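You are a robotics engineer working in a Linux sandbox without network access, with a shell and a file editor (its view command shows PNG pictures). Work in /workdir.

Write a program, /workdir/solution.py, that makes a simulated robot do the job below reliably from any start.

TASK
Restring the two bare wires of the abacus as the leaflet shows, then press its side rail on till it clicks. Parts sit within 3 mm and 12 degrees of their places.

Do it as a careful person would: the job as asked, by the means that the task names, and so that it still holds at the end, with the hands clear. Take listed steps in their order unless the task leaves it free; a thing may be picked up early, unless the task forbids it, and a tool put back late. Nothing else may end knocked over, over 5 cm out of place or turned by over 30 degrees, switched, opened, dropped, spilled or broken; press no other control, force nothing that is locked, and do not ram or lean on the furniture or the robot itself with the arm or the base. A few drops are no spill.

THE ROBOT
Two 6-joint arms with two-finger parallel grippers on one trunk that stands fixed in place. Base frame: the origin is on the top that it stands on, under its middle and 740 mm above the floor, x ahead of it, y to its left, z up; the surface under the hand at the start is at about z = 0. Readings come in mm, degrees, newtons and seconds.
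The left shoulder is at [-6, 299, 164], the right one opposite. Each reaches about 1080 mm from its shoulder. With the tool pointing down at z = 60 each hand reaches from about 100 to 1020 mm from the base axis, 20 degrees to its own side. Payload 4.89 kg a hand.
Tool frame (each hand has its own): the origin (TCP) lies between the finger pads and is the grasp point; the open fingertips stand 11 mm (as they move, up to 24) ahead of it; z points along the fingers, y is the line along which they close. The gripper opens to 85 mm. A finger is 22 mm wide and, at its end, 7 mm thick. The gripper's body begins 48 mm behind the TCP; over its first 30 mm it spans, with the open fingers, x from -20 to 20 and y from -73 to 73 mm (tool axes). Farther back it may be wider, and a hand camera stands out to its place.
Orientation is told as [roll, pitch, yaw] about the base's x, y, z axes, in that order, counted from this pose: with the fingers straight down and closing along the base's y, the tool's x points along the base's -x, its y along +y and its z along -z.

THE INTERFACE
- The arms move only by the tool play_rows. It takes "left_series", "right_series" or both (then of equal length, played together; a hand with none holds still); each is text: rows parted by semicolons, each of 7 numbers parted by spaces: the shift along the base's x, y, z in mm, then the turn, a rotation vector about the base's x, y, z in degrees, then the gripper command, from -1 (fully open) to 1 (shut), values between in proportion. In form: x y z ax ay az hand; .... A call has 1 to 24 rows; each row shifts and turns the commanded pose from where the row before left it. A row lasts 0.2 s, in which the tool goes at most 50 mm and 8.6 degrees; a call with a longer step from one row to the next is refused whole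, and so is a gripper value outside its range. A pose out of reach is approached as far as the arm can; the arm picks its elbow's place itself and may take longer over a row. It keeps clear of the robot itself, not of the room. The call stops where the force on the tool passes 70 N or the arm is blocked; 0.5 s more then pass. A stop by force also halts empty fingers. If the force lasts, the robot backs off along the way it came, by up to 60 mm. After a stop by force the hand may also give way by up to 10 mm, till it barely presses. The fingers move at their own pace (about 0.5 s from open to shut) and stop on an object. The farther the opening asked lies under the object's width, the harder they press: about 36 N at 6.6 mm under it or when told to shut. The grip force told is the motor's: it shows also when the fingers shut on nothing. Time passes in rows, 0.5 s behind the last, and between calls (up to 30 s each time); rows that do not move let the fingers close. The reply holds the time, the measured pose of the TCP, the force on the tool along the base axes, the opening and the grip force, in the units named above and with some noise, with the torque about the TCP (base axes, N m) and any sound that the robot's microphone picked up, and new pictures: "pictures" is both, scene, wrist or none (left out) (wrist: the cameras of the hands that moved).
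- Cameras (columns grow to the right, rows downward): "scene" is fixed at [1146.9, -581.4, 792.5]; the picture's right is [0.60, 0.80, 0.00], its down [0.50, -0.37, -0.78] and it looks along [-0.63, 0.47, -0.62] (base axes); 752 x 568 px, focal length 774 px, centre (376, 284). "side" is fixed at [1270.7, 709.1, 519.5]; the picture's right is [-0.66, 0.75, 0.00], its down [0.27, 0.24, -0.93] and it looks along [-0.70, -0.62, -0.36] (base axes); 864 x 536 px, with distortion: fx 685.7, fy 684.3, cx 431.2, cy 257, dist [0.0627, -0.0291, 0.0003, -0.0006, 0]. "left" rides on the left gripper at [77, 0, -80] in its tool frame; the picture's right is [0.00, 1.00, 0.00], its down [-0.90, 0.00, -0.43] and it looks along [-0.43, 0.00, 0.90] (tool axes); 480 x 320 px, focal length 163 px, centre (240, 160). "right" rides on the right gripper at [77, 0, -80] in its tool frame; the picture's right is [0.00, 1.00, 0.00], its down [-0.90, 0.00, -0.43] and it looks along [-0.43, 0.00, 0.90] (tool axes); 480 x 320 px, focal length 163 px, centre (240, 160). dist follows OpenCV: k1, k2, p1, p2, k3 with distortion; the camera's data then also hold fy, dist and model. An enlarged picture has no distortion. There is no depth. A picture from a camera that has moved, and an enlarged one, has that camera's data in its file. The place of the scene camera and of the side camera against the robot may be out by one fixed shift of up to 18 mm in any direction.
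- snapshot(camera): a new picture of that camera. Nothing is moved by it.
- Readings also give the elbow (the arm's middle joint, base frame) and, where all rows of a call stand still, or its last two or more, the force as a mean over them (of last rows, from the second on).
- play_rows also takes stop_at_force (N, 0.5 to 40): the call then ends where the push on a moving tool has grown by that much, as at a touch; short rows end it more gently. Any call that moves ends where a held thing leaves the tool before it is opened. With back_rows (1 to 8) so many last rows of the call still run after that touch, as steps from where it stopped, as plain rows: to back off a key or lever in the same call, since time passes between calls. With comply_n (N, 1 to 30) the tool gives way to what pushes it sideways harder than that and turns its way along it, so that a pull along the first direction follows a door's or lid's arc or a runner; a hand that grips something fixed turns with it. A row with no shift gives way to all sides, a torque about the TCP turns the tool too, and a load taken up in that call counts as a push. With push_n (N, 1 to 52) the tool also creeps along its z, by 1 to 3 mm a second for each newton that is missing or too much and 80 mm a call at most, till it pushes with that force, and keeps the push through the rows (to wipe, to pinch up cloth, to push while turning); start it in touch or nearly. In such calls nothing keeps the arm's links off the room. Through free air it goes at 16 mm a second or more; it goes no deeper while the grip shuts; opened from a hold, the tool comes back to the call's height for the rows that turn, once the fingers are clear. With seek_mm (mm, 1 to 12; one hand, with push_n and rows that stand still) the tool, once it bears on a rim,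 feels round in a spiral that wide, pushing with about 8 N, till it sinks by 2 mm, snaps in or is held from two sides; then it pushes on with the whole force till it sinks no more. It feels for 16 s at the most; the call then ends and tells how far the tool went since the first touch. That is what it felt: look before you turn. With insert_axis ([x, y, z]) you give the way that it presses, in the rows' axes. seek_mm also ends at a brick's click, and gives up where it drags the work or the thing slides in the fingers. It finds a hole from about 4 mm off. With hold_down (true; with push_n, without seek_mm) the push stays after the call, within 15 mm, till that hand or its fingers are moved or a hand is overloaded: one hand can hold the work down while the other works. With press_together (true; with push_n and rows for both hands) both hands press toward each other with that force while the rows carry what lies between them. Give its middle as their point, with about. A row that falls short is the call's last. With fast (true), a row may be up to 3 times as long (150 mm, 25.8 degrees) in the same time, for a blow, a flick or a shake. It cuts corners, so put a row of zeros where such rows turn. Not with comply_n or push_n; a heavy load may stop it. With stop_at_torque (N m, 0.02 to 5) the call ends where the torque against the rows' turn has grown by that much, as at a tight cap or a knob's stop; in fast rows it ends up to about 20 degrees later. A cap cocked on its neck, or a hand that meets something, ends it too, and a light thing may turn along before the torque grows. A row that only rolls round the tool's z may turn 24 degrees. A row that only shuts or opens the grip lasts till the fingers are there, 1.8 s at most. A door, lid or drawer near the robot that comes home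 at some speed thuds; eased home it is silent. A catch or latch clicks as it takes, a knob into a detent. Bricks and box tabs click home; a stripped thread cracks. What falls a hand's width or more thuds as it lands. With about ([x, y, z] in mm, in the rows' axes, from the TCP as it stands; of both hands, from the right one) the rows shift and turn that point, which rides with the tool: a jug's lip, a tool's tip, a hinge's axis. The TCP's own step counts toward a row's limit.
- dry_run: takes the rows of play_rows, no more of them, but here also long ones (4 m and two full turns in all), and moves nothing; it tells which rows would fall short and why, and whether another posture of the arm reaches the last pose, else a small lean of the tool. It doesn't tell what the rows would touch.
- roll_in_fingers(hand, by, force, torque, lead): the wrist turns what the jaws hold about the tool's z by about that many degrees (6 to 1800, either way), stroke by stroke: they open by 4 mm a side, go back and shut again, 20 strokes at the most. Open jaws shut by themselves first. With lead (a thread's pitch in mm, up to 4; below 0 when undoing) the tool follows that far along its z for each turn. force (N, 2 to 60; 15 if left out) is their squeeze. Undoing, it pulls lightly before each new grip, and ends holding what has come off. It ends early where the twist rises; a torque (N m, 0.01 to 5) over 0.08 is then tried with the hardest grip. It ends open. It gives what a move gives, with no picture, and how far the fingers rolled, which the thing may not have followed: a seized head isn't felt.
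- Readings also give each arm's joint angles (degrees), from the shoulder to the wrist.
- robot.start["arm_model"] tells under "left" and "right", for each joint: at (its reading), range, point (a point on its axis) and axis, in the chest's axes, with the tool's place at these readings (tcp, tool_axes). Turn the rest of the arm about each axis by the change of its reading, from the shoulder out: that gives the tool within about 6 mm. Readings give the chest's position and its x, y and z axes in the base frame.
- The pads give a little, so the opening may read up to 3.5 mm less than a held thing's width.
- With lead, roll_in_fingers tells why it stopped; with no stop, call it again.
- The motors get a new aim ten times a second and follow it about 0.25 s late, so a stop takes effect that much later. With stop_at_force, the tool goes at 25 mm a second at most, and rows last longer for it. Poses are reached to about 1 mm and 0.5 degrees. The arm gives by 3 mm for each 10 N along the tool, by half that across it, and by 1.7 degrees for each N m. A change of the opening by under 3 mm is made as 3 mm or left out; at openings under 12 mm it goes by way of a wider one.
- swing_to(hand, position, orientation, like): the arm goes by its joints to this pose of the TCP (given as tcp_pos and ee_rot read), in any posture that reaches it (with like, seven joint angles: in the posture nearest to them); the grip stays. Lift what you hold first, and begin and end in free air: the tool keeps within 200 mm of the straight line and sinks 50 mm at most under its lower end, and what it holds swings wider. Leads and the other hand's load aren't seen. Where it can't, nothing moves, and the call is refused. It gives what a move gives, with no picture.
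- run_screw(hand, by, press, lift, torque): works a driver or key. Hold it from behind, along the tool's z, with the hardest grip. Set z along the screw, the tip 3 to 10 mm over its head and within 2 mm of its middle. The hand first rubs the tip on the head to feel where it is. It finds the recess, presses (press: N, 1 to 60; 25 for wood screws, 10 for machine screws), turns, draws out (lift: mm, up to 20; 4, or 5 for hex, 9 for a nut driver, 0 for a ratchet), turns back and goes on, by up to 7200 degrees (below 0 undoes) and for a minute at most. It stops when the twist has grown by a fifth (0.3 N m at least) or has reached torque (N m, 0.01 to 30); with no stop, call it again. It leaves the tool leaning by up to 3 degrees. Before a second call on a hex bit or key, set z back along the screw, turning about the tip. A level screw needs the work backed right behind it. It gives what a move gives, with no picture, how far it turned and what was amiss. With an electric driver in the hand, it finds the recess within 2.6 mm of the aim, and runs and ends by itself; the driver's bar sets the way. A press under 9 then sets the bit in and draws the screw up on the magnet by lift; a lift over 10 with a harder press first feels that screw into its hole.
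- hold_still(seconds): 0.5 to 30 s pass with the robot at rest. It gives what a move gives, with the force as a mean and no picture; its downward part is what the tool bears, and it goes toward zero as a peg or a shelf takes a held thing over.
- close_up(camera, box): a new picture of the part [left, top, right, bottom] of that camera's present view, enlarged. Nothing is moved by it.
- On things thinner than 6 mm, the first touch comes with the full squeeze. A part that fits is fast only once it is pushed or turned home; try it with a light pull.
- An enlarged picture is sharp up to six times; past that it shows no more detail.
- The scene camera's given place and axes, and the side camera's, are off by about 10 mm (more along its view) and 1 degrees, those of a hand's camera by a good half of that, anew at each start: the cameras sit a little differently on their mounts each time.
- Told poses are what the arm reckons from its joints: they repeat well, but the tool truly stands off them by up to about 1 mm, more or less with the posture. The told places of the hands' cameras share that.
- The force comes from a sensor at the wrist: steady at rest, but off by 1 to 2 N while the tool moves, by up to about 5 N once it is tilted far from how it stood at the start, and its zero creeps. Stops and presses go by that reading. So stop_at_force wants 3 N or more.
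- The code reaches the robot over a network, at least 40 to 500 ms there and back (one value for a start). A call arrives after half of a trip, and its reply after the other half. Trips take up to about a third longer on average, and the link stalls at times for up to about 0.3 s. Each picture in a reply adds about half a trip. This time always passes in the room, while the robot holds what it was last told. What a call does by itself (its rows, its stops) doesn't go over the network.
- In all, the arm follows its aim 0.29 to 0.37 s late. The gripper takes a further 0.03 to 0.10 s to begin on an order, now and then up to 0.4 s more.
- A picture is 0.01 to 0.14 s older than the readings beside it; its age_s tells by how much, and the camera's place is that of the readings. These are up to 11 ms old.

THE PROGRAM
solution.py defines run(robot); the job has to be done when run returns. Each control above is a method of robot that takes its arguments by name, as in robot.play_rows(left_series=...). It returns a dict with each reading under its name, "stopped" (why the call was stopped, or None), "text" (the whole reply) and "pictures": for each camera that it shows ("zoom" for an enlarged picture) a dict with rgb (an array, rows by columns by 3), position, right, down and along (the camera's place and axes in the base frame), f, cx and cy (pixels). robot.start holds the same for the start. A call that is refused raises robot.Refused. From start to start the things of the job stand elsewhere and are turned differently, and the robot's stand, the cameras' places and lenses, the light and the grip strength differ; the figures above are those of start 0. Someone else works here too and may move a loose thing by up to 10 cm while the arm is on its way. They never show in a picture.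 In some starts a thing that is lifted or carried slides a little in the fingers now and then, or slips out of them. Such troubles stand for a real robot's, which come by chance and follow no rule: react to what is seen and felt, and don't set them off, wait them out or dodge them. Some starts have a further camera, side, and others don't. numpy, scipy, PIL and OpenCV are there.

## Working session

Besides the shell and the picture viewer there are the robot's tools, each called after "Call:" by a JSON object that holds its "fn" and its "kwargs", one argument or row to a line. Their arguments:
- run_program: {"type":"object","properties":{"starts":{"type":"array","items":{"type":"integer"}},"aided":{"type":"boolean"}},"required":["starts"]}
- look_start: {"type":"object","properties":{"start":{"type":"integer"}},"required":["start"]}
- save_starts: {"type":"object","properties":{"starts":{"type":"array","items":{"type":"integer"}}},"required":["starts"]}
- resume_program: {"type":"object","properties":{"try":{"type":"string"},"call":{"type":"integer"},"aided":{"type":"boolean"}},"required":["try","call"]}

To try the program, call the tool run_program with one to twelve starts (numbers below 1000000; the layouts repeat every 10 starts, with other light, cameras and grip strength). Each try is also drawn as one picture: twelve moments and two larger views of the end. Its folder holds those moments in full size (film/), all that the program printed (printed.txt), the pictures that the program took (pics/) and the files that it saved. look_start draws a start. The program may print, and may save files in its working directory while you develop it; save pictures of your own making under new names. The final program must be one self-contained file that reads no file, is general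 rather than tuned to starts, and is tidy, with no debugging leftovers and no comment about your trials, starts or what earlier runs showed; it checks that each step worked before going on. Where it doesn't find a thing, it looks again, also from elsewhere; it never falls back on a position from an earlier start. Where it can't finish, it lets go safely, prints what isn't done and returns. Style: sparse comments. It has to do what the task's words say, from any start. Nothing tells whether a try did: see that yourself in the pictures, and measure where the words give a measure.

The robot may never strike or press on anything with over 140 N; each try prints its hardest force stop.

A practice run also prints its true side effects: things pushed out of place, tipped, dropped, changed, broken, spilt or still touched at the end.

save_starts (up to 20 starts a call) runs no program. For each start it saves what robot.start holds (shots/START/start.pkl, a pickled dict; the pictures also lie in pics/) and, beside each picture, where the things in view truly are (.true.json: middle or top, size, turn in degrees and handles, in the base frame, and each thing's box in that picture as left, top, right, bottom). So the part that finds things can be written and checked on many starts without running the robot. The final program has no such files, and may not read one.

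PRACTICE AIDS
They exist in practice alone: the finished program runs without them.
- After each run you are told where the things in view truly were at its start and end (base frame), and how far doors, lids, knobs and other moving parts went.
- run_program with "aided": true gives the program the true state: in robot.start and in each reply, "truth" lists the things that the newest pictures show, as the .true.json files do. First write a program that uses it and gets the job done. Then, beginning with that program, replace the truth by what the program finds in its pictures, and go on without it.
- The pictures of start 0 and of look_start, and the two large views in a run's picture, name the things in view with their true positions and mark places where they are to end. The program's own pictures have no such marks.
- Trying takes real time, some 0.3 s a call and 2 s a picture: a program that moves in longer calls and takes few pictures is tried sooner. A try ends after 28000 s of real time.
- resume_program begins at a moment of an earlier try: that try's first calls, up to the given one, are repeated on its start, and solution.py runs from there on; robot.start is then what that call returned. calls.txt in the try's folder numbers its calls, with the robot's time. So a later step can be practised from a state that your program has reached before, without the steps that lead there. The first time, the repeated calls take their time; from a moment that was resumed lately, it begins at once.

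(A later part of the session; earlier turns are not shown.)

```bash
cd /workdir && cat src/60_job.py
```

```text
PATTERN = {0: ["light"] * 4 + ["dark"] * 2 + ["light"] * 4, 1: ["light", "dark", "dark", "light"]}
SURVEY = ((660, 110, 0, 0), (530, 60, 0, 0), (430, 60, -25, 25), (430, 260, 20, 25), (530, 270, 0, 0))
GAUGE = ((0, 0, 290, 0, 0), (10, 10, 240, 70, 0), (10, -10, 240, -70, 0), (-10, 0, 240, 0, -20), (0, 0, 230, 0, 0))
WIRE_AIMS = (0.7, 0.7, 2.7, -1.3, 4.2, -2.8)


class Setback(Exception):
    """A step did not work out; the job looks at the table anew and tries again."""


class Load:
    """A held thing: its half sizes and, in the tool's axes, its centre, its axes and where a rail's plates face."""

    def __init__(self, half, centre, axes, plates=None):
        self.half, self.centre, self.axes, self.plates = half, centre, axes, plates


class Job:
    def __init__(self, robot):
        self.robot = robot
        self.hands = [Hand(robot, name) for name in ("left", "right")]
        self.hand = self.hands[0]
        self.scene = self.planner = self.load = self.rail_on_frame = None
        self.frames = {}
        self.frame_yaws = np.arange(-180, 180, 6)
        self.calibrated = set()
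        self.misses = []
        self.surveys = 0
        self.clicked = False

    # Moving

    def go(self, pos, axes=None, opening=None):
        arrived = self.hand.move(pos, axes, opening, step=25 if self.load else 40)
        self.check_load()
        if not arrived:
            raise Setback("the arm did not get there (%s)" % self.hand.stopped)

    def check_load(self):
        if self.load and self.hand.width < self.hand.opening + 1.5:
            self.load = None
            raise Setback("a part slipped out of the fingers")

    def rise(self):
        if self.hand.pos[2] < HOVER - 5:
            self.hand.move(at_height(self.hand.pos, HOVER))

    def approach(self, pos, axes, opening=None):
        """Comes down on the pose from above, unless the hand is over it already."""
        hand = self.hand
        if norm((pos - hand.pos)[:2]) > 12 or not hand.holds(axes):
            self.rise()
            self.go(at_height(pos, max(HOVER, pos[2])), axes, opening)
        if norm(pos - hand.pos) > 2:
            self.go(pos, axes, opening)

    def settle(self, point, target, axes=None):
        """Brings a point that rides with the tool to the target, as closely as the arm can."""
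        hand = self.hand
        for _ in range(6):
            self.go(target - (hand.axes if axes is None else axes) @ point, axes)
            twist = 0 if axes is None else rotvec_of(hand.axes @ axes.T)[2]
            if norm((target - hand.pos - hand.axes @ point) * [0.7, 1, 0.2]) < 0.35 and abs(twist) < 0.15:
                break

    def park(self):
        self.rise()
        self.go(PARKING[self.hand.name], tool_axes(0))

    def other(self, hand):
        return self.hands[hand is self.hands[0]]

    def use(self, hand):
        """Makes this the working hand, once the other one is parked."""
        self.hand = self.other(hand)
        if norm(self.hand.pos - PARKING[self.hand.name]) > 20:
            self.park()
        self.hand = hand

    def hand_costs(self):
        return {hand: 0.0 if hand is self.hand else 0.6 for hand in self.hands}

    def use_for_frame(self):
        """Takes the hand that best reaches over the frame; gives the frame's pose as that hand reckons it."""
        pose = place(self.scene.frame, (0, 0, HOVER)), tool_axes(facing(self.scene.frame))
        costs = self.hand_costs()
        self.use(min(costs, key=lambda hand: 5 * costs[hand] + self.planner.arm_cost(hand, *pose)))
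        return self.frames.get(self.hand, self.scene.frame)

    def grip(self, pos, width):
        """Advances the open fingers to pos and shuts them on a thing of this width."""
        hand, way = self.hand, unit(pos - self.hand.pos)
        if not hand.move(pos, step=3, stop_at_force=4):
            if (pos - hand.pos) @ way > 3:
                raise Setback("a finger met something")
            hand.move(hand.pos - 1.2 * way)
        hand.move(opening=width - 9)
        print("  grip", (hand.pos - pos).round(1), hand.width, hand.force)  # DEBUG
        if not width - 3.5 < hand.width < width + 5.5:
            hand.move(opening=width + 9)
            raise Setback("the grip missed")

    def set_down(self):
        """Lays what the hand holds flat on an empty part of the table; gives its place."""
        hand, load = self.hand, self.load
        self.robot.tag = "lay"
        up = load.axes[:, 2] * -np.sign(load.axes[2, 2])
        lean = tool_axes(0, np.clip(math.degrees(math.atan2(up[0], -up[2])), -35, 35))
        self.rise()
        choice = self.planner.free_spot(hand, load.centre, lean, load.half, self.misses)
        if choice:
            self.misses.append(choice[2])
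            self.approach(choice[2] + 18 * UP, choice[3])
            self.misses.pop()
        hand.move(at_height(hand.pos, load.half[2] - (hand.axes @ load.centre)[2] - 1), step=1.5, stop_at_force=3)
        print("  lay", (hand.axes @ up).round(2), (hand.pos + hand.axes @ load.centre).round(1))  # DEBUG
        hand.move(hand.pos + UP)
        self.let_go(BEAD_OPENING + 6)
        place = hand.pos + hand.axes @ load.centre
        self.rise()
        return place

    def let_go(self, opening):
        self.hand.move(opening=opening)
        self.load = None

    # Looking

    def survey(self):
        self.robot.tag = "survey"
        views, shift = [], vec(-15, -20, 10) * (self.surveys % 3)
        self.surveys += 1
        for hand in sorted(self.hands, key=lambda hand: hand is not self.hand):
            self.use(hand)
            self.rise()
            side, own = np.sign(hand.base[1]), []
            for x, y, yaw, pitch in SURVEY:
                self.go((vec(x, y, 330) + shift) * [1, side, 1], tool_axes(side * yaw, pitch), 85)
                own += hand.look_around()
            if hand not in self.calibrated:
                hand.mount, matches = calibrate(own)
                if matches > 100:
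                    self.calibrated.add(hand)
            views += own
        scene = Scene(views, next(iter(self.frames.values()), None), self.frame_yaws)
        print("survey", scene.frame, round(scene.frame_score, 2), scene.rail, round(scene.rail_score, 2), [(b.colour[0], *b.centre[:2].astype(int).tolist(), round(float(b.doubt))) for b in scene.beads if b.doubt < 20])  # DEBUG
        if scene.frame_score < 0.3:
            raise Setback("the abacus is not to be seen")
        for bead in scene.beads:
            bead.doubt += sum(15 for spot in self.misses if norm((spot - bead.centre)[:2]) < 15)
        self.scene, self.planner = scene, Planner(scene, self.hands)

    def gauge_frame(self):
        """The frame's pose as the present hand reckons it; measuring it also refines that hand's camera mount."""
        hand, frame, views = self.hand, self.scene.frame * [1, 1, 0, 1], []
        if hand in self.frames:
            return self.frames[hand]
        self.robot.tag = "gauge"
        self.rise()
        middle, yaw = on_wires(frame, [0.5], 0)[0], facing(frame)
        for *offset, turned, pitch in GAUGE:
            self.go(middle + spin(yaw) @ offset, tool_axes(yaw + turned, pitch))
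            views.append(hand.look_at(at_height(middle, 160), 160))

        def outlines(p):
            for view in views:
                view.correct(p[:6])
            return [stack_outline(view, p[6:]) for view in views]

        p, shares = fit_outline(outlines, [*hand.mount, *frame], [0.3] * 3 + [2.5] * 3 + [5, 5, 0.15, 3], (14, 8, 4, 2, 2))
        print("gauge", hand.name, (p[:6] - hand.mount).round(2), p[6:].round(2), shares.round(2))  # DEBUG
        if shares.mean() < 0.5:
            self.frames.clear()
            raise Setback("the abacus is not where it was")
        hand.mount, self.frames[hand] = p[:6], p[6:]
        self.frame_yaws = p[9] + np.arange(-60, 61, 6)
        self.robot.log.append(("note", {"hand": hand.name, "mount": p[:6], "frame": p[6:]}, {"pictures": {}}, "note"))  # DEBUG
        return self.frames[hand]

    def sight_frame(self, point, span, wires):
        """Updates the frame's pose from a picture of the stacks and of these wires' tips."""
        frame, view = self.frames[self.hand], self.hand.look_at(point, span)
        frame, shares = fit_outline(lambda p: [stack_outline(view, p), wire_outline(view, p, wires)],
                                    frame, (2, 2, 0.05, 0.2), (8, 4, 2, 2))
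        print("  wires", (frame - self.frames[self.hand]).round(2), shares.round(2))  # DEBUG
        if shares[0] < 0.35:
            self.frames.clear()
            raise Setback("the abacus is not where it was")
        self.frames[self.hand] = frame
        return frame

    # Beads

    def sight_bead(self, bead, views):
        """Takes a further picture of the bead and updates its pose; tells whether it is there."""
        views.append(self.hand.look_at(bead.centre, 100))
        centre, axis, share = locate_bead(views, bead.colour, bead.centre)
        print("  raw", centre.round(1), "tilt %.0f" % angle_between(axis * np.sign(axis[2]), UP))  # DEBUG
        level = self.scene.bead_level(centre)
        flat = abs(axis[2]) > 0.77 if len(views) == 1 else abs(axis[2]) > 0.9 and abs(level - centre[2]) < 5
        if flat:
            centre, axis = views[-1].on_level(views[-1].project(centre), level), UP
        bead.centre = fit_bead(views[-1:], bead.colour, centre, axis, (2, 2, 0.1, 1, 1), ALL_ROUND)[0]
        print("  sight", bead.colour, bead.centre.round(1), "tilt %.0f share %.2f" % (angle_between(axis * np.sign(axis[2]), UP), share))  # DEBUG
        bead.axis = axis
        return share > 0.45

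    def reach_bead(self, bead, pos, axes):
        """Looks at the bead from high and from low above it; gives the pose to grip it in, or None."""
        views, choice = [], None
        for above in (HOVER - pos[2], 45):
            self.approach(pos + above * UP, axes, BEAD_OPENING)
            if not self.sight_bead(bead, views):
                return None
            choice = self.planner.bead_grasp([bead], {self.hand: 0}, axes)
            if choice:
                pos, axes = choice[2:]
        return choice and (pos, axes)

    def pick_bead(self, colour):
        """Takes the handiest bead of this colour; tells whether it lay flat."""
        while True:
            choice = self.planner.bead_grasp([b for b in self.scene.beads if b.colour == colour], self.hand_costs())
            if choice is None:
                raise Setback("no %s bead is within reach" % colour)
            hand, bead = choice[:2]
            self.use(hand)
            self.gauge_frame()
            self.robot.tag = "pick"
            self.scene.beads.remove(bead)
            self.misses.append(bead.centre)
            pose = self.reach_bead(*choice[1:])
            if pose:
                break
            if bead.doubt < 5:
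                raise Setback("a bead is not where it was")
        pos, axes = pose
        print("  plan", hand.name, round(split_axes(axes)[0]), split_axes(axes)[1].round(), ((bead.centre - pos) @ axes).round(1))  # DEBUG
        self.approach(pos + 45 * UP, axes)
        self.grip(pos, 2 * BEAD_RADIUS)
        self.misses.pop()
        self.load = Load(vec(BEAD_RADIUS, BEAD_RADIUS, BEAD_HALF), (bead.centre - hand.pos) @ hand.axes * [1, 0, 1],
                         hand.axes.T @ upright(bead.axis).T)
        self.rise()
        return bead.axis is UP

    def sight_held_bead(self, colour):
        hand, load = self.hand, self.load
        guess = hand.pos + hand.axes @ load.centre
        view = hand.look_at(guess, 60)
        shifts = grid(np.arange(-9, 9.1, 0.6), [-0.6, 0, 0.6], [0]) @ hand.axes.T
        found = search_bead([view], colour, guess + shifts, [hand.axes @ load.axes[:, 2]], HELD_ARC)
        found, tilted, share = fit_bead([view], colour, *found, (2, 2, 0.3, 2, 2), HELD_ARC)
        print("  held", ((found - guess) @ hand.axes).round(2), (tilted @ hand.axes - load.axes[:, 2]).round(2), round(share, 2), hand.width)  # DEBUG
        if share < 0.4:
            raise Setback("the bead does not show in the fingers")
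        load.centre = (found - hand.pos) @ hand.axes

    def thread(self, colour, wire):
        """Lowers the held bead over the wire's tip and lets it slide down."""
        hand, load, frame = self.hand, self.load, self.frames[self.hand]
        self.robot.tag = "thread"
        axes = threading_axes(frame, load.axes[:, 2])
        side = np.sign((hand.pos - frame[:3]) @ spin(frame[3])[:, 1])
        self.go(place(frame, (WIRE_PITCH * wire, 70 * side, HOVER)), axes)
        for aim in WIRE_AIMS:
            self.go(on_wires(frame, [wire], WIRE_TOP + 24)[0] - axes @ load.centre)
            frame = self.sight_frame(on_wires(frame, [wire], WIRE_TOP - 8)[0], 130, range(wire - 1, wire + 2))
            self.sight_held_bead(colour)
            self.settle(load.centre + (aim, 0, 0), on_wires(frame, [wire], WIRE_TOP + 10)[0])
            start = hand.pos  # DEBUG
            print("  settled", (hand.pos + hand.axes @ load.centre - place(frame, (WIRE_PITCH * wire, -aim, WIRE_TOP + 10))).round(2))  # DEBUG
            through = hand.move(hand.pos - 20 * UP, step=1.25, stop_at_force=6)
            print("  insert", through, (hand.pos - start).round(2), hand.force, hand.width)  # DEBUG
            self.check_load()
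            if through:
                return self.let_go(BEAD_OPENING - 1)
            self.go(hand.pos + 12 * UP)
        raise Setback("a bead did not go over its wire")

    def string_bead(self, wire, level):
        colour = PATTERN[wire][level]
        for _ in range(3):
            if self.pick_bead(colour):
                return self.thread(colour, wire)
            self.scene.beads.append(Bead(colour, at_height(self.set_down(), BEAD_HALF), 0))
        raise Setback("a bead does not lie flat")

    def bead_is_strung(self, wire, level):
        self.use_for_frame()
        frame = self.gauge_frame()
        self.robot.tag = "count"
        self.rise()
        centre, yaw = on_wires(frame, [wire], FIRST_BEAD + BEAD_PITCH * level)[0], facing(frame)
        self.go(at_height(centre, HOVER - 10) - spin(yaw) @ vec(80, 0, 0), tool_axes(yaw, -15), 50)
        view = self.hand.look_at(centre, 140)
        share = fit_bead([view], PATTERN[wire][level], centre, UP, (0.5, 0.7, 1, 1, 1), UPPER_ARC)[2]
        print("  count", round(share, 2))  # DEBUG
        return share > 0.45

    # Rail

    def sight_rail(self, centre, length, yaw):
        """Looks at both ends of the rail from both sides; gives its pose and the share of it that shows."""
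        hand, views = self.hand, []
        pos, tool = lookout(centre, yaw)
        self.rise()
        for way in sorted((tool[:, 1], -tool[:, 1]), key=lambda way: way @ (centre - hand.pos)):
            hand.move(self.planner.vantage(hand, pos, tool, way), tool, 85)
            views += [(hand.look_at(centre + end * PLATE_AT * length, 120), end) for end in (-1, 1)]
        centre, axes, share = locate_rail(views, centre, length)
        print("  rail", centre.round(1), Rotation.from_matrix(axes).as_euler("xyz", degrees=True).round(1), round(share, 2))  # DEBUG
        return centre, axes, share

    def rail_load(self, centre, axes):
        hand = self.hand
        half = rail_faces(axes, -hand.axes[:, 2])[1]
        return Load(half, (centre - hand.pos) @ hand.axes * [1, 0, 1], np.diag([1.0, -1.0, -1.0]), axes[:, 2] @ hand.axes)

    def pick_rail(self):
        if self.rail_on_frame:
            centre, axes = self.rail_on_frame
            self.frames.setdefault(self.hand, self.scene.frame)
        elif self.scene.rail_score > 0.45:
            centre, axes = at_height(self.scene.rail, 20), spin(self.scene.rail[3])
            choice = self.planner.rail_grasp(centre, axes, self.hand_costs())
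            if choice is None:
                raise Setback("the rail is out of reach")
            self.use(choice[0])
            self.gauge_frame()
            self.robot.tag = "rail"
            centre, axes, share = self.sight_rail(centre, axes[:, 0], split_axes(choice[3])[0])
            if share < 0.5:
                raise Setback("the rail is not where it was")
        else:
            raise Setback("the rail is not to be seen")
        hand = self.hand
        choice = self.planner.rail_grasp(centre, axes, {hand: 0}, hand.axes)
        if choice is None:
            raise Setback("the rail is out of reach")
        pos, tool = choice[2:]
        print("  plan", hand.name, round(split_axes(tool)[0]), split_axes(tool)[1].round(), ((centre - pos) @ tool).round(1))  # DEBUG
        self.approach(pos + 35 * UP, tool, rail_width(axes) + RAIL_PLAY)
        end = np.sign(tool[:, 0] @ axes[:, 0])
        marks = marks_in([(hand.look_at(centre + end * 105 * axes[:, 0], 90), end)], centre, axes)
        print("  close", fit_rail(marks, centre, axes, (2, 2, 1, 1, 0.3, 0.3))[2])  # DEBUG
        if abs(axes[2, 2]) > 0.7 and fit_rail(marks, centre, axes, (2, 2, 1, 1, 0.3, 0.3))[2] < 0.4:
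            raise Setback("the rail is not where it was")
        load = self.rail_load(centre, axes)
        self.grip(pos, 2 * load.half[1])
        self.load, self.rail_on_frame = self.rail_load(centre, axes), None
        self.go(at_height(hand.pos, HOVER + 20))
        if hand.width > 2 * load.half[1] + 0.45:
            raise Setback("the rail sits askew in the fingers")

    def pass_rail(self):
        """Hands the rail to the other hand, which takes it by the next pair of faces."""
        giver, taker, load = self.hand, self.other(self.hand), self.load
        self.robot.tag = "pass"
        poses = self.planner.handover(giver, taker, load)
        if poses is None:
            raise Setback("the hands cannot meet to turn the rail")
        self.go(*poses[0])
        (planned, _), (pos, tool) = poses
        pos, width = pos + giver.pos - planned, 2 * load.half[2]
        plates = giver.axes @ load.plates
        axes = np.column_stack([giver.axes[:, 0], np.cross(plates, giver.axes[:, 0]), plates])
        self.hand, self.load, leaving, holding = taker, None, taker, giver
        try:
            for back in (150, 35):
                self.go(pos - back * tool[:, 2], tool, width + 2 * RAIL_PLAY)
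            self.grip(pos, width)
            load, leaving, holding = self.rail_load(giver.pos + giver.axes @ load.centre, axes), giver, taker
        finally:
            self.hand = leaving
            leaving.move(opening=45)
            leaving.move(leaving.pos - 120 * leaving.axes[:, 2])
            leaving.move(PARKING[leaving.name], tool_axes(0))
            self.hand, self.load = holding, load
        self.check_load()

    def sight_held_rail(self):
        """Updates how the rail lies in the jaws."""
        hand, load = self.hand, self.load
        centre, axes = hand.pos + hand.axes @ load.centre, hand.axes @ load.axes
        view = hand.look_at(centre + axes @ vec(PLATE_AT, 0, RAIL_HALF[2]), 110)
        centre, axes, share = locate_held_rail(view, centre, axes, hand.pos + 18 * hand.axes[:, 2])
        print("  held", ((centre - hand.pos) @ hand.axes - load.centre).round(2), rotvec_of(load.axes.T @ hand.axes.T @ axes).round(2), share.round(2), hand.width)  # DEBUG
        if share < 0.45:
            raise Setback("the rail does not show in the fingers")
        load.centre, load.axes = (centre - hand.pos) @ hand.axes, hand.axes.T @ axes

    def lay_rail_on(self):
        """Carries the rail, plates up, over the frame and lowers it over the pegs."""
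        self.pick_rail()
        while self.load.plates[2] > -0.7:
            self.pass_rail()
        hand, load, depth = self.hand, self.load, self.load.centre[2]
        frame = self.frames.setdefault(hand, self.scene.frame)
        self.robot.tag = "seat"
        way = math.copysign(1, wrap(split_axes(hand.axes)[0] - facing(frame)))

        def level():
            return spin(facing(frame) - 90 * way) @ load.axes.T

        side = np.sign((hand.pos - frame[:3]) @ spin(frame[3])[:, 1])
        self.approach(place(frame, (0, 45 * side, RAIL_SEAT + 45)) - level() @ load.centre, level())
        frame = self.sight_frame(place(frame, (0, 0, 160)) + 45 * level()[:, 0], 170, range(-3, 4))
        for nudge in ((0, 0), (0, 0), (1.2, 0), (-1.2, 0), (0, 1.2), (0, -1.2)):
            self.go(place(frame, (0, 0, RAIL_SEAT + 30)) - level() @ load.centre, level())
            self.sight_held_rail()
            self.settle(load.centre, place(frame, (*nudge, RAIL_SEAT + 18)), level())
            print("  settled", (hand.pos + hand.axes @ load.centre - place(frame, (*nudge, RAIL_SEAT + 18))).round(2), rotvec_of(hand.axes @ level().T).round(2))  # DEBUG
            hand.move(hand.pos - 23 * UP, step=1, stop_at_force=7)
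            self.listen()
            self.check_load()
            print("  lowered", round(hand.pos[2] - depth - frame[2] - RAIL_SEAT, 1), hand.force, hand.heard, bool(hand.stopped))  # DEBUG
            if hand.pos[2] - depth < frame[2] + RAIL_SEAT + 6:
                return self.let_go(2 * RAIL_HALF[1] + 2 * RAIL_PLAY)
        raise Setback("the rail did not go over its pegs")

    def rail_is_on(self):
        frame = self.use_for_frame()
        self.robot.tag = "railcheck"
        seat, length = place(frame, (0, 0, RAIL_SEAT)), spin(frame[3])[:, 0]
        yaw = facing(frame) + math.copysign(90, split_axes(self.hand.axes)[0] - facing(frame))
        centre, axes, share = self.sight_rail(seat, length, yaw)
        self.rail_on_frame = (centre, axes) if share > 0.6 else None
        misses = norm(centre - seat + np.outer([-PLATE_AT, PLATE_AT], axes[:, 0] - length))
        print("  rail on", misses.round(1))  # DEBUG
        return share > 0.6 and axes[2, 2] > 0.99 and misses.max() < 4.5

    def listen(self):
        self.clicked |= any(sound in self.hand.heard for sound in ("snap", "click"))

    def press_rail(self):
        """Presses on the rail with the shut fingers, harder and harder till it clicks."""
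        frame = self.use_for_frame()
        hand = self.hand
        self.robot.tag = "press"
        for along in (0, -60, 60):
            spot = place(frame, (along, 0, RAIL_SEAT + RAIL_HALF[2] + finger_tip(0)))
            self.approach(spot + 12 * UP, tool_axes(facing(frame)), 0)
            hand.move(spot - 4 * UP, step=1, stop_at_force=4)
            print("  touch", (hand.pos - spot).round(1), hand.force, hand.heard)  # DEBUG
            if not hand.stopped:
                raise Setback("the rail is not under the fingers")
            self.listen()
            for force in (12, 22, 32, 42, 52):
                if not self.clicked:
                    hand.play([np.zeros(6)] * 7, push_n=force)
                    print("  push", force, (hand.pos - spot).round(1), hand.force, hand.heard)  # DEBUG
                    self.listen()
            self.rise()
            if self.clicked:
                break

    def rail_is_home(self):
        return self.clicked and self.rail_is_on()

    # The whole job

    def persist(self, step, check, *arguments):
        """Does the step till the check confirms it, looking the table over anew after each setback."""
        fresh = self.scene is not None
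        print("STEP", step.__name__[:3], *arguments)  # DEBUG
        for attempt in range(6):
            try:
                if self.load:
                    self.set_down()
                if not fresh:
                    self.survey()
                if attempt and check(*arguments):
                    return True
                step(*arguments)
                if check(*arguments):
                    return True
                print("Trying again: the step does not show as done")
            except (Setback, self.robot.Refused) as setback:
                print("Trying again:", setback)
            fresh = False
        return False

    def withdraw(self):
        """Puts away what the hand still holds and takes the hand out of the way."""
        for _ in range(3):
            try:
                if self.load:
                    self.set_down()
                return self.park()
            except (Setback, self.robot.Refused) as setback:
                print("Trying again:", setback)

    def steps(self):
        for wire, colours in PATTERN.items():
            for level, colour in enumerate(colours):
                name = "%s bead %d of bare wire %d" % (colour, level + 1, wire + 1)
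                yield name, self.string_bead, self.bead_is_strung, wire, level
        yield "laying the rail on", self.lay_rail_on, self.rail_is_on
        yield "pressing the rail home", self.press_rail, self.rail_is_home


def run(robot):
    job = Job(robot)
    left = list(job.steps())
    left = left[RESUME:]  # DEBUG
    while left and job.persist(*left[0][1:]):
        left.pop(0)
    job.withdraw()
    print("Not done: " + "; ".join(step[0] for step in left) if left else "The abacus is strung and its rail is on.")
RESUME = 0  # DEBUG
```

```bash
cd /workdir && cat src/10_geom.py src/15_hand.py src/20_edges.py src/30_beads.py src/35_frame.py
```

```text
"""Restrings the two bare wires of the abacus and presses its side rail on.

Lengths are in mm and angles in degrees, in the base frame unless said otherwise.
"""
import itertools
import math

import cv2
import numpy as np
from scipy import ndimage
from scipy.optimize import least_squares
from scipy.spatial.transform import Rotation

UP = np.array([0.0, 0.0, 1.0])
TOOL_DOWN = np.diag([-1.0, 1.0, -1.0])
CAMERA_AT = np.array([77.0, 0.0, -80.0])
CAMERA_FOCUS = 163.0
CAMERA_AXES = np.array([[0.0, -0.9023, -0.4311], [1.0, 0.0, 0.0], [0.0, -0.4311, 0.9023]])


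def vec(*values):
    return np.array(values, float)


def unit(v):
    return v / np.maximum(np.linalg.norm(v, axis=-1, keepdims=True), 1e-9)


def norm(v):
    return np.linalg.norm(v, axis=-1)


def turn(rotvec):
    return cv2.Rodrigues(np.radians(np.asarray(rotvec, float)))[0]


def rotvec_of(matrix):
    return Rotation.from_matrix(matrix).as_rotvec(degrees=True)


def spin(yaw):
    return turn(UP * yaw)


def tool_axes(yaw, pitch=0.0):
    return spin(yaw) @ turn([0, pitch, 0]) @ TOOL_DOWN


def heading(v):
    return math.degrees(math.atan2(v[1], v[0]))


def wrap(angle, period=360.0):
    return (angle + period / 2) % period - period / 2


def angle_between(a, b):
    return math.degrees(math.acos(np.clip(unit(a) @ unit(b), -1, 1)))


def upright(axis):
    """The least turn that makes the axis vertical."""
    axis = axis if axis[2] >= 0 else -axis
    return turn(unit(np.cross(axis, UP)) * angle_between(axis, UP))


def grid(*ranges):
    return np.stack(np.meshgrid(*ranges, indexing="ij"), -1).reshape(-1, len(ranges)).astype(float)


class View:
    """A picture with its camera; mount corrects the camera's told turn and place."""

    def __init__(self, picture, mount=None):
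        self.rgb = np.asarray(picture["rgb"], np.float32)
        self.f = float(picture["f"])
        self.centre = vec(picture["cx"], picture["cy"])
        self.told_pos = np.asarray(picture["position"], float)
        axes = np.column_stack([picture["right"], picture["down"], picture["along"]])
        self.told_axes = Rotation.from_matrix(axes).as_matrix()
        self.correct(np.zeros(6) if mount is None else mount)

    def correct(self, mount):
        self.axes = self.told_axes @ turn(mount[:3])
        self.pos = self.told_pos + self.told_axes @ mount[3:]

    def project(self, points):
        local = (np.asarray(points, float) - self.pos) @ self.axes
        return self.centre - 0.5 + self.f * local[..., :2] / np.maximum(local[..., 2:], 1e-3)

    def rays(self, pixels):
        flat = (np.asarray(pixels, float) + 0.5 - self.centre) / self.f
        return unit(np.concatenate([flat, np.ones_like(flat[..., :1])], -1) @ self.axes.T)

    def on_level(self, pixels, z):
        rays = self.rays(pixels)
        return self.pos + rays * ((z - self.pos[2]) / np.minimum(rays[..., 2:], -1e-3))

    def sample(self, pixels, image=None):
        """Picture values at the pixels, NaN outside the picture."""
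        image = self.rgb if image is None else image
        flat = np.clip(pixels.reshape(-1, 2), -9, 9999).astype(np.float32)
        flat = np.pad(flat, ((0, -len(flat) % 1024), (0, 0))).reshape(-1, 1024, 2)
        values = cv2.remap(image, flat, None, cv2.INTER_LINEAR, borderValue=(np.nan,) * 4)
        values = values.reshape((-1,) + image.shape[2:])[:pixels.size // 2]
        return values.reshape(pixels.shape[:-1] + image.shape[2:])

    def colours(self, points, image=None):
        return self.sample(self.project(points), image)


def calibrate(views):
    """The hand camera's mount error, from features matched between its pictures."""
    sift = cv2.SIFT_create(contrastThreshold=0.015)
    found = []
    for view in views:
        grey = cv2.cvtColor(view.rgb, cv2.COLOR_RGB2GRAY) + 0.5 * (view.rgb[..., 2] - view.rgb[..., 0])
        grey = cv2.normalize(grey, None, 0, 255, cv2.NORM_MINMAX).astype(np.uint8)
        keys, descriptors = sift.detectAndCompute(grey, None)
        # OpenCV's SIFT reports its keypoints a quarter pixel too far right and down.
        found.append((np.array([k.pt for k in keys]) - 0.25, descriptors))
    pairs = []
    for i, j in itertools.combinations(range(len(views)), 2):
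        if min(len(found[i][0]), len(found[j][0])) < 3:
            continue
        matches = cv2.BFMatcher().knnMatch(found[i][1], found[j][1], k=2)
        good = [m for m, second in matches if m.distance < 0.75 * second.distance]
        if good and norm(views[i].told_pos - views[j].told_pos) > 20:
            pairs.append((views[i], views[j], found[i][0][[m.queryIdx for m in good]],
                          found[j][0][[m.trainIdx for m in good]]))

    def misses(mount):
        for view in views:
            view.correct(mount)
        out = []
        for a, b, pixels_a, pixels_b in pairs:
            base = unit(b.pos - a.pos)
            across_a, across_b = np.cross(base, a.rays(pixels_a)), np.cross(base, b.rays(pixels_b))
            gap = np.sum(across_a * b.rays(pixels_b), -1)
            out.append(a.f * gap / np.hypot(norm(across_a), norm(across_b)))
        return np.concatenate(out)

    mount = np.zeros(6)
    if not pairs:
        return mount, 0
    prior = vec(0.1, 0.1, 0.1, 0.02, 0.02, 0.02)
    for scale in (2.0, 0.7, 0.25):
        mount = least_squares(lambda m: np.append(misses(m), m * prior), mount,
                              loss="cauchy", f_scale=scale).x
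    return mount, int(np.sum(np.abs(misses(mount)) < 0.4))
def split_axes(axes):
    """A tool orientation as its yaw and its lean from the vertical (a rotation vector)."""
    hinge = np.cross(-UP, axes[:, 2])
    lean = unit(hinge) * angle_between(-UP, axes[:, 2])
    return heading(-(turn(-lean) @ axes)[:, 0]), lean


def between_axes(first, last, share):
    """Goes round by way of yaw zero, so that the wrist stays clear of its ends."""
    (yaw_a, lean_a), (yaw_b, lean_b) = split_axes(first), split_axes(last)
    return turn(lean_a + share * (lean_b - lean_a)) @ tool_axes(yaw_a + share * (yaw_b - yaw_a))


class Hand:
    """One arm with its gripper and camera."""

    def __init__(self, robot, name):
        self.robot, self.name = robot, name
        self.model = {key: np.array(value, float) for key, value in robot.start["arm_model"][name].items()}
        self.chest = np.array(robot.start["chest position"], float)
        self.base = self.chest + self.model["point"][0]
        self.mount = np.zeros(6)
        self.opening = 85.0
        self.read(robot.start)

    def read(self, reply):
        self.pos = np.array(reply[self.name + "_tcp_pos"], float)
        self.axes = Rotation.from_euler("xyz", reply[self.name + "_ee_rot"], degrees=True).as_matrix() @ TOOL_DOWN
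        self.force = np.array(reply[self.name + "_ft_force"], float)
        self.width = reply[self.name + "_width"]
        self.stopped = reply["stopped"]
        self.heard = " ".join(line for line in reply["text"].splitlines() if line.startswith("heard"))

    def play(self, steps, **options):
        rows = ["%.3f %.3f %.3f %.3f %.3f %.3f %.4f" % (*step, 1 - self.opening / 42.5) for step in steps]
        self.read(self.robot.play_rows(**{self.name + "_series": ";".join(rows)}, **options))

    def move(self, pos=None, axes=None, opening=None, step=40.0, **options):
        """Goes straight from the measured pose to the given one; tells whether it got there."""
        pos = self.pos if pos is None else np.array(pos, float)
        axes = self.axes if axes is None else axes
        self.opening = self.opening if opening is None else opening
        (yaw_a, lean_a), (yaw_b, lean_b) = split_axes(self.axes), split_axes(axes)
        shift = pos - self.pos
        count = math.ceil(max(1, norm(shift) / step, (abs(yaw_b - yaw_a) + norm(lean_b - lean_a)) / 8))
        poses = [between_axes(self.axes, axes, k / count) for k in range(count + 1)]
        steps = [(*shift / count, *rotvec_of(b @ a.T)) for a, b in zip(poses, poses[1:])]
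        for first in range(0, count, 24):
            self.play(steps[first:first + 24], **options)
            if self.stopped:
                return False
        return norm(self.pos - pos) < 6 and self.holds(axes)

    def holds(self, axes):
        return norm(rotvec_of(self.axes @ axes.T)) < 3

    def zoom(self, box):
        reply = self.robot.close_up(camera=self.name, box=[int(round(side)) for side in box])
        return View(reply["pictures"]["zoom"], self.mount)

    def look_around(self):
        """All that the camera sees beyond the fingers, in two halves."""
        return [self.zoom([left, 0, left + 279, 186]) for left in (0, 201)]

    def look_at(self, point, span):
        """An enlarged picture that is span wide at the point."""
        told = self.axes @ CAMERA_AXES
        local = (point - self.pos - self.axes @ CAMERA_AT - told @ self.mount[3:]) @ told @ turn(self.mount[:3])
        scale = CAMERA_FOCUS / max(local[2], 10)
        size = np.clip(scale * span, 81, 480) * vec(1, 2 / 3)
        corner = np.clip(vec(240, 160) + scale * local[:2] - size / 2, 0, vec(480, 320) - size)
        return self.zoom([*corner, *(corner + size)])

    def chain(self, angles):
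        """Joint points and axes, and the tool's place and axes, at these joint angles."""
        turned, shifted, points, axes = np.eye(3), self.chest, [], []
        for point, axis, change in zip(self.model["point"], self.model["axis"], angles - self.model["at"]):
            points.append(turned @ point + shifted)
            axes.append(turned @ axis)
            turned = turned @ turn(axis * change)
            shifted = points[-1] - turned @ point
        return np.array(points), np.array(axes), turned @ self.model["tcp"] + shifted, turned @ self.model["tool_axes"].T

    def posture(self, pos, axes):
        """The joint points and axes with which the tool reaches the pose, the elbow still bent, or None."""
        if abs(split_axes(axes)[0]) > 172:
            return None
        angles = self.model["at"].copy()
        _, _, first_pos, first_axes = self.chain(angles)
        for share in np.minimum(np.arange(1, 13) / 8, 1):
            points, joint_axes, at, at_axes = self.chain(angles)
            miss = np.append(first_pos + share * (pos - first_pos) - at,
                             5 * rotvec_of(between_axes(first_axes, axes, share) @ at_axes.T))
            jacobian = np.hstack([np.radians(np.cross(joint_axes, at - points)), 5 * joint_axes])
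            angles += np.linalg.solve(jacobian @ jacobian.T + 0.02 * np.eye(7), jacobian @ miss)
        low, high = self.model["range"].T
        margin = np.minimum(angles - low, high - angles)[high > low]
        return (points, joint_axes) if norm(miss) < 1 and margin.min() > 8 and abs(angles[3]) > 22 else None
def warmth(rgb):
    return np.log((rgb[..., 0] + 6) / (rgb[..., 2] + 6))


def redness(rgb):
    return np.log((rgb[..., 0] + 6) / (rgb[..., 1] + 6))


def brightness(rgb):
    return np.log(rgb.mean(-1) + 6)


def find_edges(view, points, normals, reach, cue):
    """Looks across an outline for its edge; cue scores the step from inner to outer colours."""
    pixels = view.project(points)
    across = unit(normals @ view.axes[:, :2])
    along = across[:, ::-1] * [1, -1]
    offsets = np.arange(-reach - 1.5, reach + 1.51, 0.5)
    spots = pixels[:, None, None] + offsets[:, None, None] * across[:, None, None]
    profile = view.sample(spots + np.arange(-1.5, 2)[:, None] * along[:, None, None]).mean(2)
    profile = (profile[:, :-2] + 2 * profile[:, 1:-1] + profile[:, 2:]) / 4
    score = np.nan_to_num(cue(profile[:, :-2], profile[:, 2:]))
    offsets = offsets[2:-2]
    rows = np.arange(len(points))
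    best = 1 + (score * np.exp(-0.4 * (offsets / reach) ** 2))[:, 1:-1].argmax(1)
    for _ in range(2):
        best = np.clip(best + score[rows[:, None], best[:, None] + [-1, 0, 1]].argmax(1) - 1, 1, len(offsets) - 2)
    before, peak, after = (score[rows, best + k] for k in (-1, 0, 1))
    shift = 0.25 * (after - before) / np.maximum(2 * peak - before - after, 1e-6)
    seen = np.isfinite(profile).all((1, 2))
    strength = np.where(seen & (peak >= before) & (peak >= after), np.maximum(peak, 0), 0)
    return pixels + (offsets[best] + np.clip(shift, -0.5, 0.5))[:, None] * across, across, strength, seen


def fit_outline(outlines, guess, spread, reaches, start=None):
    """Fits params so that outlines(params), a list of (view, points, normals, cue), lies on picture edges.

    Returns the params and, for each outline, the share of it that was found on an edge.
    """
    guess, spread = np.asarray(guess, float), np.asarray(spread, float)
    params = guess if start is None else start

    def misses(p):
        return [np.sum((view.project(points) - edge[0]) * edge[1], 1)
                for (view, points, _, _), edge in zip(outlines(p), edges)]

    for reach in reaches:
        edges = [find_edges(view, points, normals, reach, cue) for view, points, normals, cue in outlines(params)]
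        trust = np.minimum(np.concatenate([edge[2] for edge in edges]), 1)
        miss = np.concatenate(misses(params))
        slopes = np.column_stack([(np.concatenate(misses(params + nudge)) - miss) / 0.02
                                  for nudge in 0.02 * np.eye(len(params))])
        change = np.zeros(len(params))
        for scale in np.geomspace(reach, max(0.5, reach / 5), 10):
            weights = trust / (1 + ((miss + slopes @ change) / scale) ** 2) ** 1.5 / (2 + reach)
            change = np.linalg.solve(slopes.T * weights @ slopes + np.diag(spread ** -2),
                                     (guess - params) / spread ** 2 - slopes.T @ (weights * miss))
        params = params + change
    shares = [np.sum((np.abs(miss) < 1.2) & (strength > 0.2)) / max(seen.sum(), len(seen) / 3)
              for miss, (_, _, strength, seen) in zip(misses(params), edges)]
    return params, np.array(shares)


def outline_strength(view, points, normals, cue, width=1.0):
    """The cue's mean over outlines, for many guesses at once (the last but one axis runs along an outline)."""
    pixels, across = view.project(points), width * unit(normals @ view.axes[:, :2])
    score = np.nan_to_num(cue(view.sample(pixels - across), view.sample(pixels + across)))
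    return np.clip(score / 3, -0.3, 1).mean(-1)
BEAD_RADIUS, BEAD_HALF = 12.25, 6.05
ALL_ROUND, HELD_ARC = np.arange(0, 360, 5), np.r_[-48:49:3, 132:229:3]


def light_bead_cue(inner, outer):
    step = inner - outer
    return (step[..., 0] - step[..., 2]) / 12


def dark_bead_cue(inner, outer):
    return (brightness(outer) - brightness(inner) + 3 * (redness(inner) - redness(outer))) / 0.25


BEAD_CUES = {"light": light_bead_cue, "dark": dark_bead_cue}


def ring_around(view, centres, angles):
    """Directions square to the line of sight to each centre; angle 0 is upward in the room."""
    sight = unit(np.reshape(centres, (-1, 1, 3)) - view.pos)
    side = unit(np.cross(sight, UP + 0.01 * view.axes[:, 1]))
    angles = np.radians(angles)[:, None]
    return np.cos(angles) * np.cross(side, sight) + np.sin(angles) * side, sight


def bead_outline(view, centres, axis, angles, swell=0.0):
    """Points on the silhouettes of beads, and their outward normals; blur makes them swell or shrink."""
    ring, sight = ring_around(view, centres, angles)
    centres, normals = np.reshape(centres, (-1, 1, 3)), ring
    for _ in range(2):
        flat = unit(normals - (normals @ axis)[..., None] * axis)
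        rim = (BEAD_RADIUS - BEAD_HALF) * flat + (BEAD_HALF + swell) * normals
        sine = (np.sum(rim * normals, -1) / norm(centres - view.pos))[..., None]
        normals = ring * np.sqrt(1 - sine ** 2) - sine * sight
    return (centres + rim).reshape(-1, 3), normals.reshape(-1, 3)


def search_bead(views, colour, centres, axes, angles):
    """The centre and axis, out of those given, whose silhouette shows best in the views."""
    best = (-np.inf,)
    middle = centres.mean(0)
    for axis in axes:
        score = 0.05 * axis[2] ** 4
        for view in views:
            points, normals = bead_outline(view, middle, axis, angles)
            score = score + outline_strength(view, points + (centres - middle)[:, None], normals,
                                             BEAD_CUES[colour], 2.5) / len(views)
        if score.max() > best[0]:
            best = score.max(), centres[score.argmax()], axis
    return best[1:]


def fit_bead(views, colour, centre, axis, spread, angles):
    """Refines a bead's centre and axis; also gives the least share of its outline that a view confirms."""
    hinges = np.linalg.svd(axis[None])[2][1:]

    def outlines(p):
        return [(view, *bead_outline(view, p[:3], turn(p[3:5] @ hinges) @ axis, angles, p[5]), BEAD_CUES[colour])
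                for view in views]

    scale = views[-1].f / norm(centre - views[-1].pos)
    p, shares = fit_outline(outlines, [*centre, 0, 0, 0], [*spread, 0.05 * scale], (1.7 * scale, 6, 4, 2, 2))
    return p[:3], turn(p[3:5] @ hinges) @ axis, shares.min()


def locate_bead(views, colour, guess):
    """A loose bead's centre, axis and share, from a first view with the bead near guess and any further views."""
    axes = [UP] + [spin(yaw) @ turn([0, tilt, 0]) @ UP for tilt in (30, 50, 70, 90) for yaw in range(0, 360, 24)]
    angles, steps = np.arange(0, 360, 10), np.arange(-15, 16, 1.5)
    centre, axis = search_bead(views[:1], colour, guess + grid(steps, steps, [0]), axes, angles)
    if len(views) > 1:
        sight = (views[0].pos - centre) / (views[0].pos - centre)[2]
        centres = grid([-1, 0, 1], [-1, 0, 1], np.arange(4, 40, 1.5) - centre[2]) @ np.array([(1, 0, 0), (0, 1, 0), sight])
        centre, axis = search_bead(views, colour, centre + centres, axes, angles)
    return fit_bead(views, colour, centre, axis, (3, 3, 3, 12, 12), ALL_ROUND)
WIRE_PITCH, WIRE_RADIUS, WIRE_TOP = 31.0, 1.45, 179.7
FULL_WIRES = (-3, -2, -1, 2, 3)
FIRST_BEAD, BEAD_PITCH, TOP_BEAD = 36.7, 11.9, 145.3
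UPPER_ARC = np.r_[-92:-19:6, 20:93:6]


def place(pose, points):
    """Base coordinates of points given in the axes of a thing that stands at pose (x, y, z, yaw)."""
    return np.asarray(points, float) @ spin(pose[3]).T + pose[:3]


def on_wires(frame, wires, z):
    return place(frame, [(WIRE_PITCH * wire, 0, z) for wire in wires])


def facing(frame):
    """The tool's yaw with which the fingers close along the frame and the camera is on the robot's side."""
    return wrap(frame[3] - 90, 180)


def wire_cue(inner, outer):
    return (outer[..., 2] - inner[..., 2]) / 12


def stack_outline(view, frame):
    return (view, *bead_outline(view, on_wires(frame, FULL_WIRES, TOP_BEAD), UP, UPPER_ARC), light_bead_cue)


def wire_outline(view, frame, wires):
    """The sides and the tips of the wires' upper ends."""
    tips = on_wires(frame, wires, WIRE_TOP - WIRE_RADIUS)
    normals, _ = ring_around(view, tips, np.r_[[-90] * 8, [90] * 8, -40:41:16])
    drop = np.r_[2:18:2, 2:18:2, [0] * 6][:, None]
    points = tips[:, None] - drop * UP + WIRE_RADIUS * normals
    return view, points.reshape(-1, 3), normals.reshape(-1, 3), wire_cue
```

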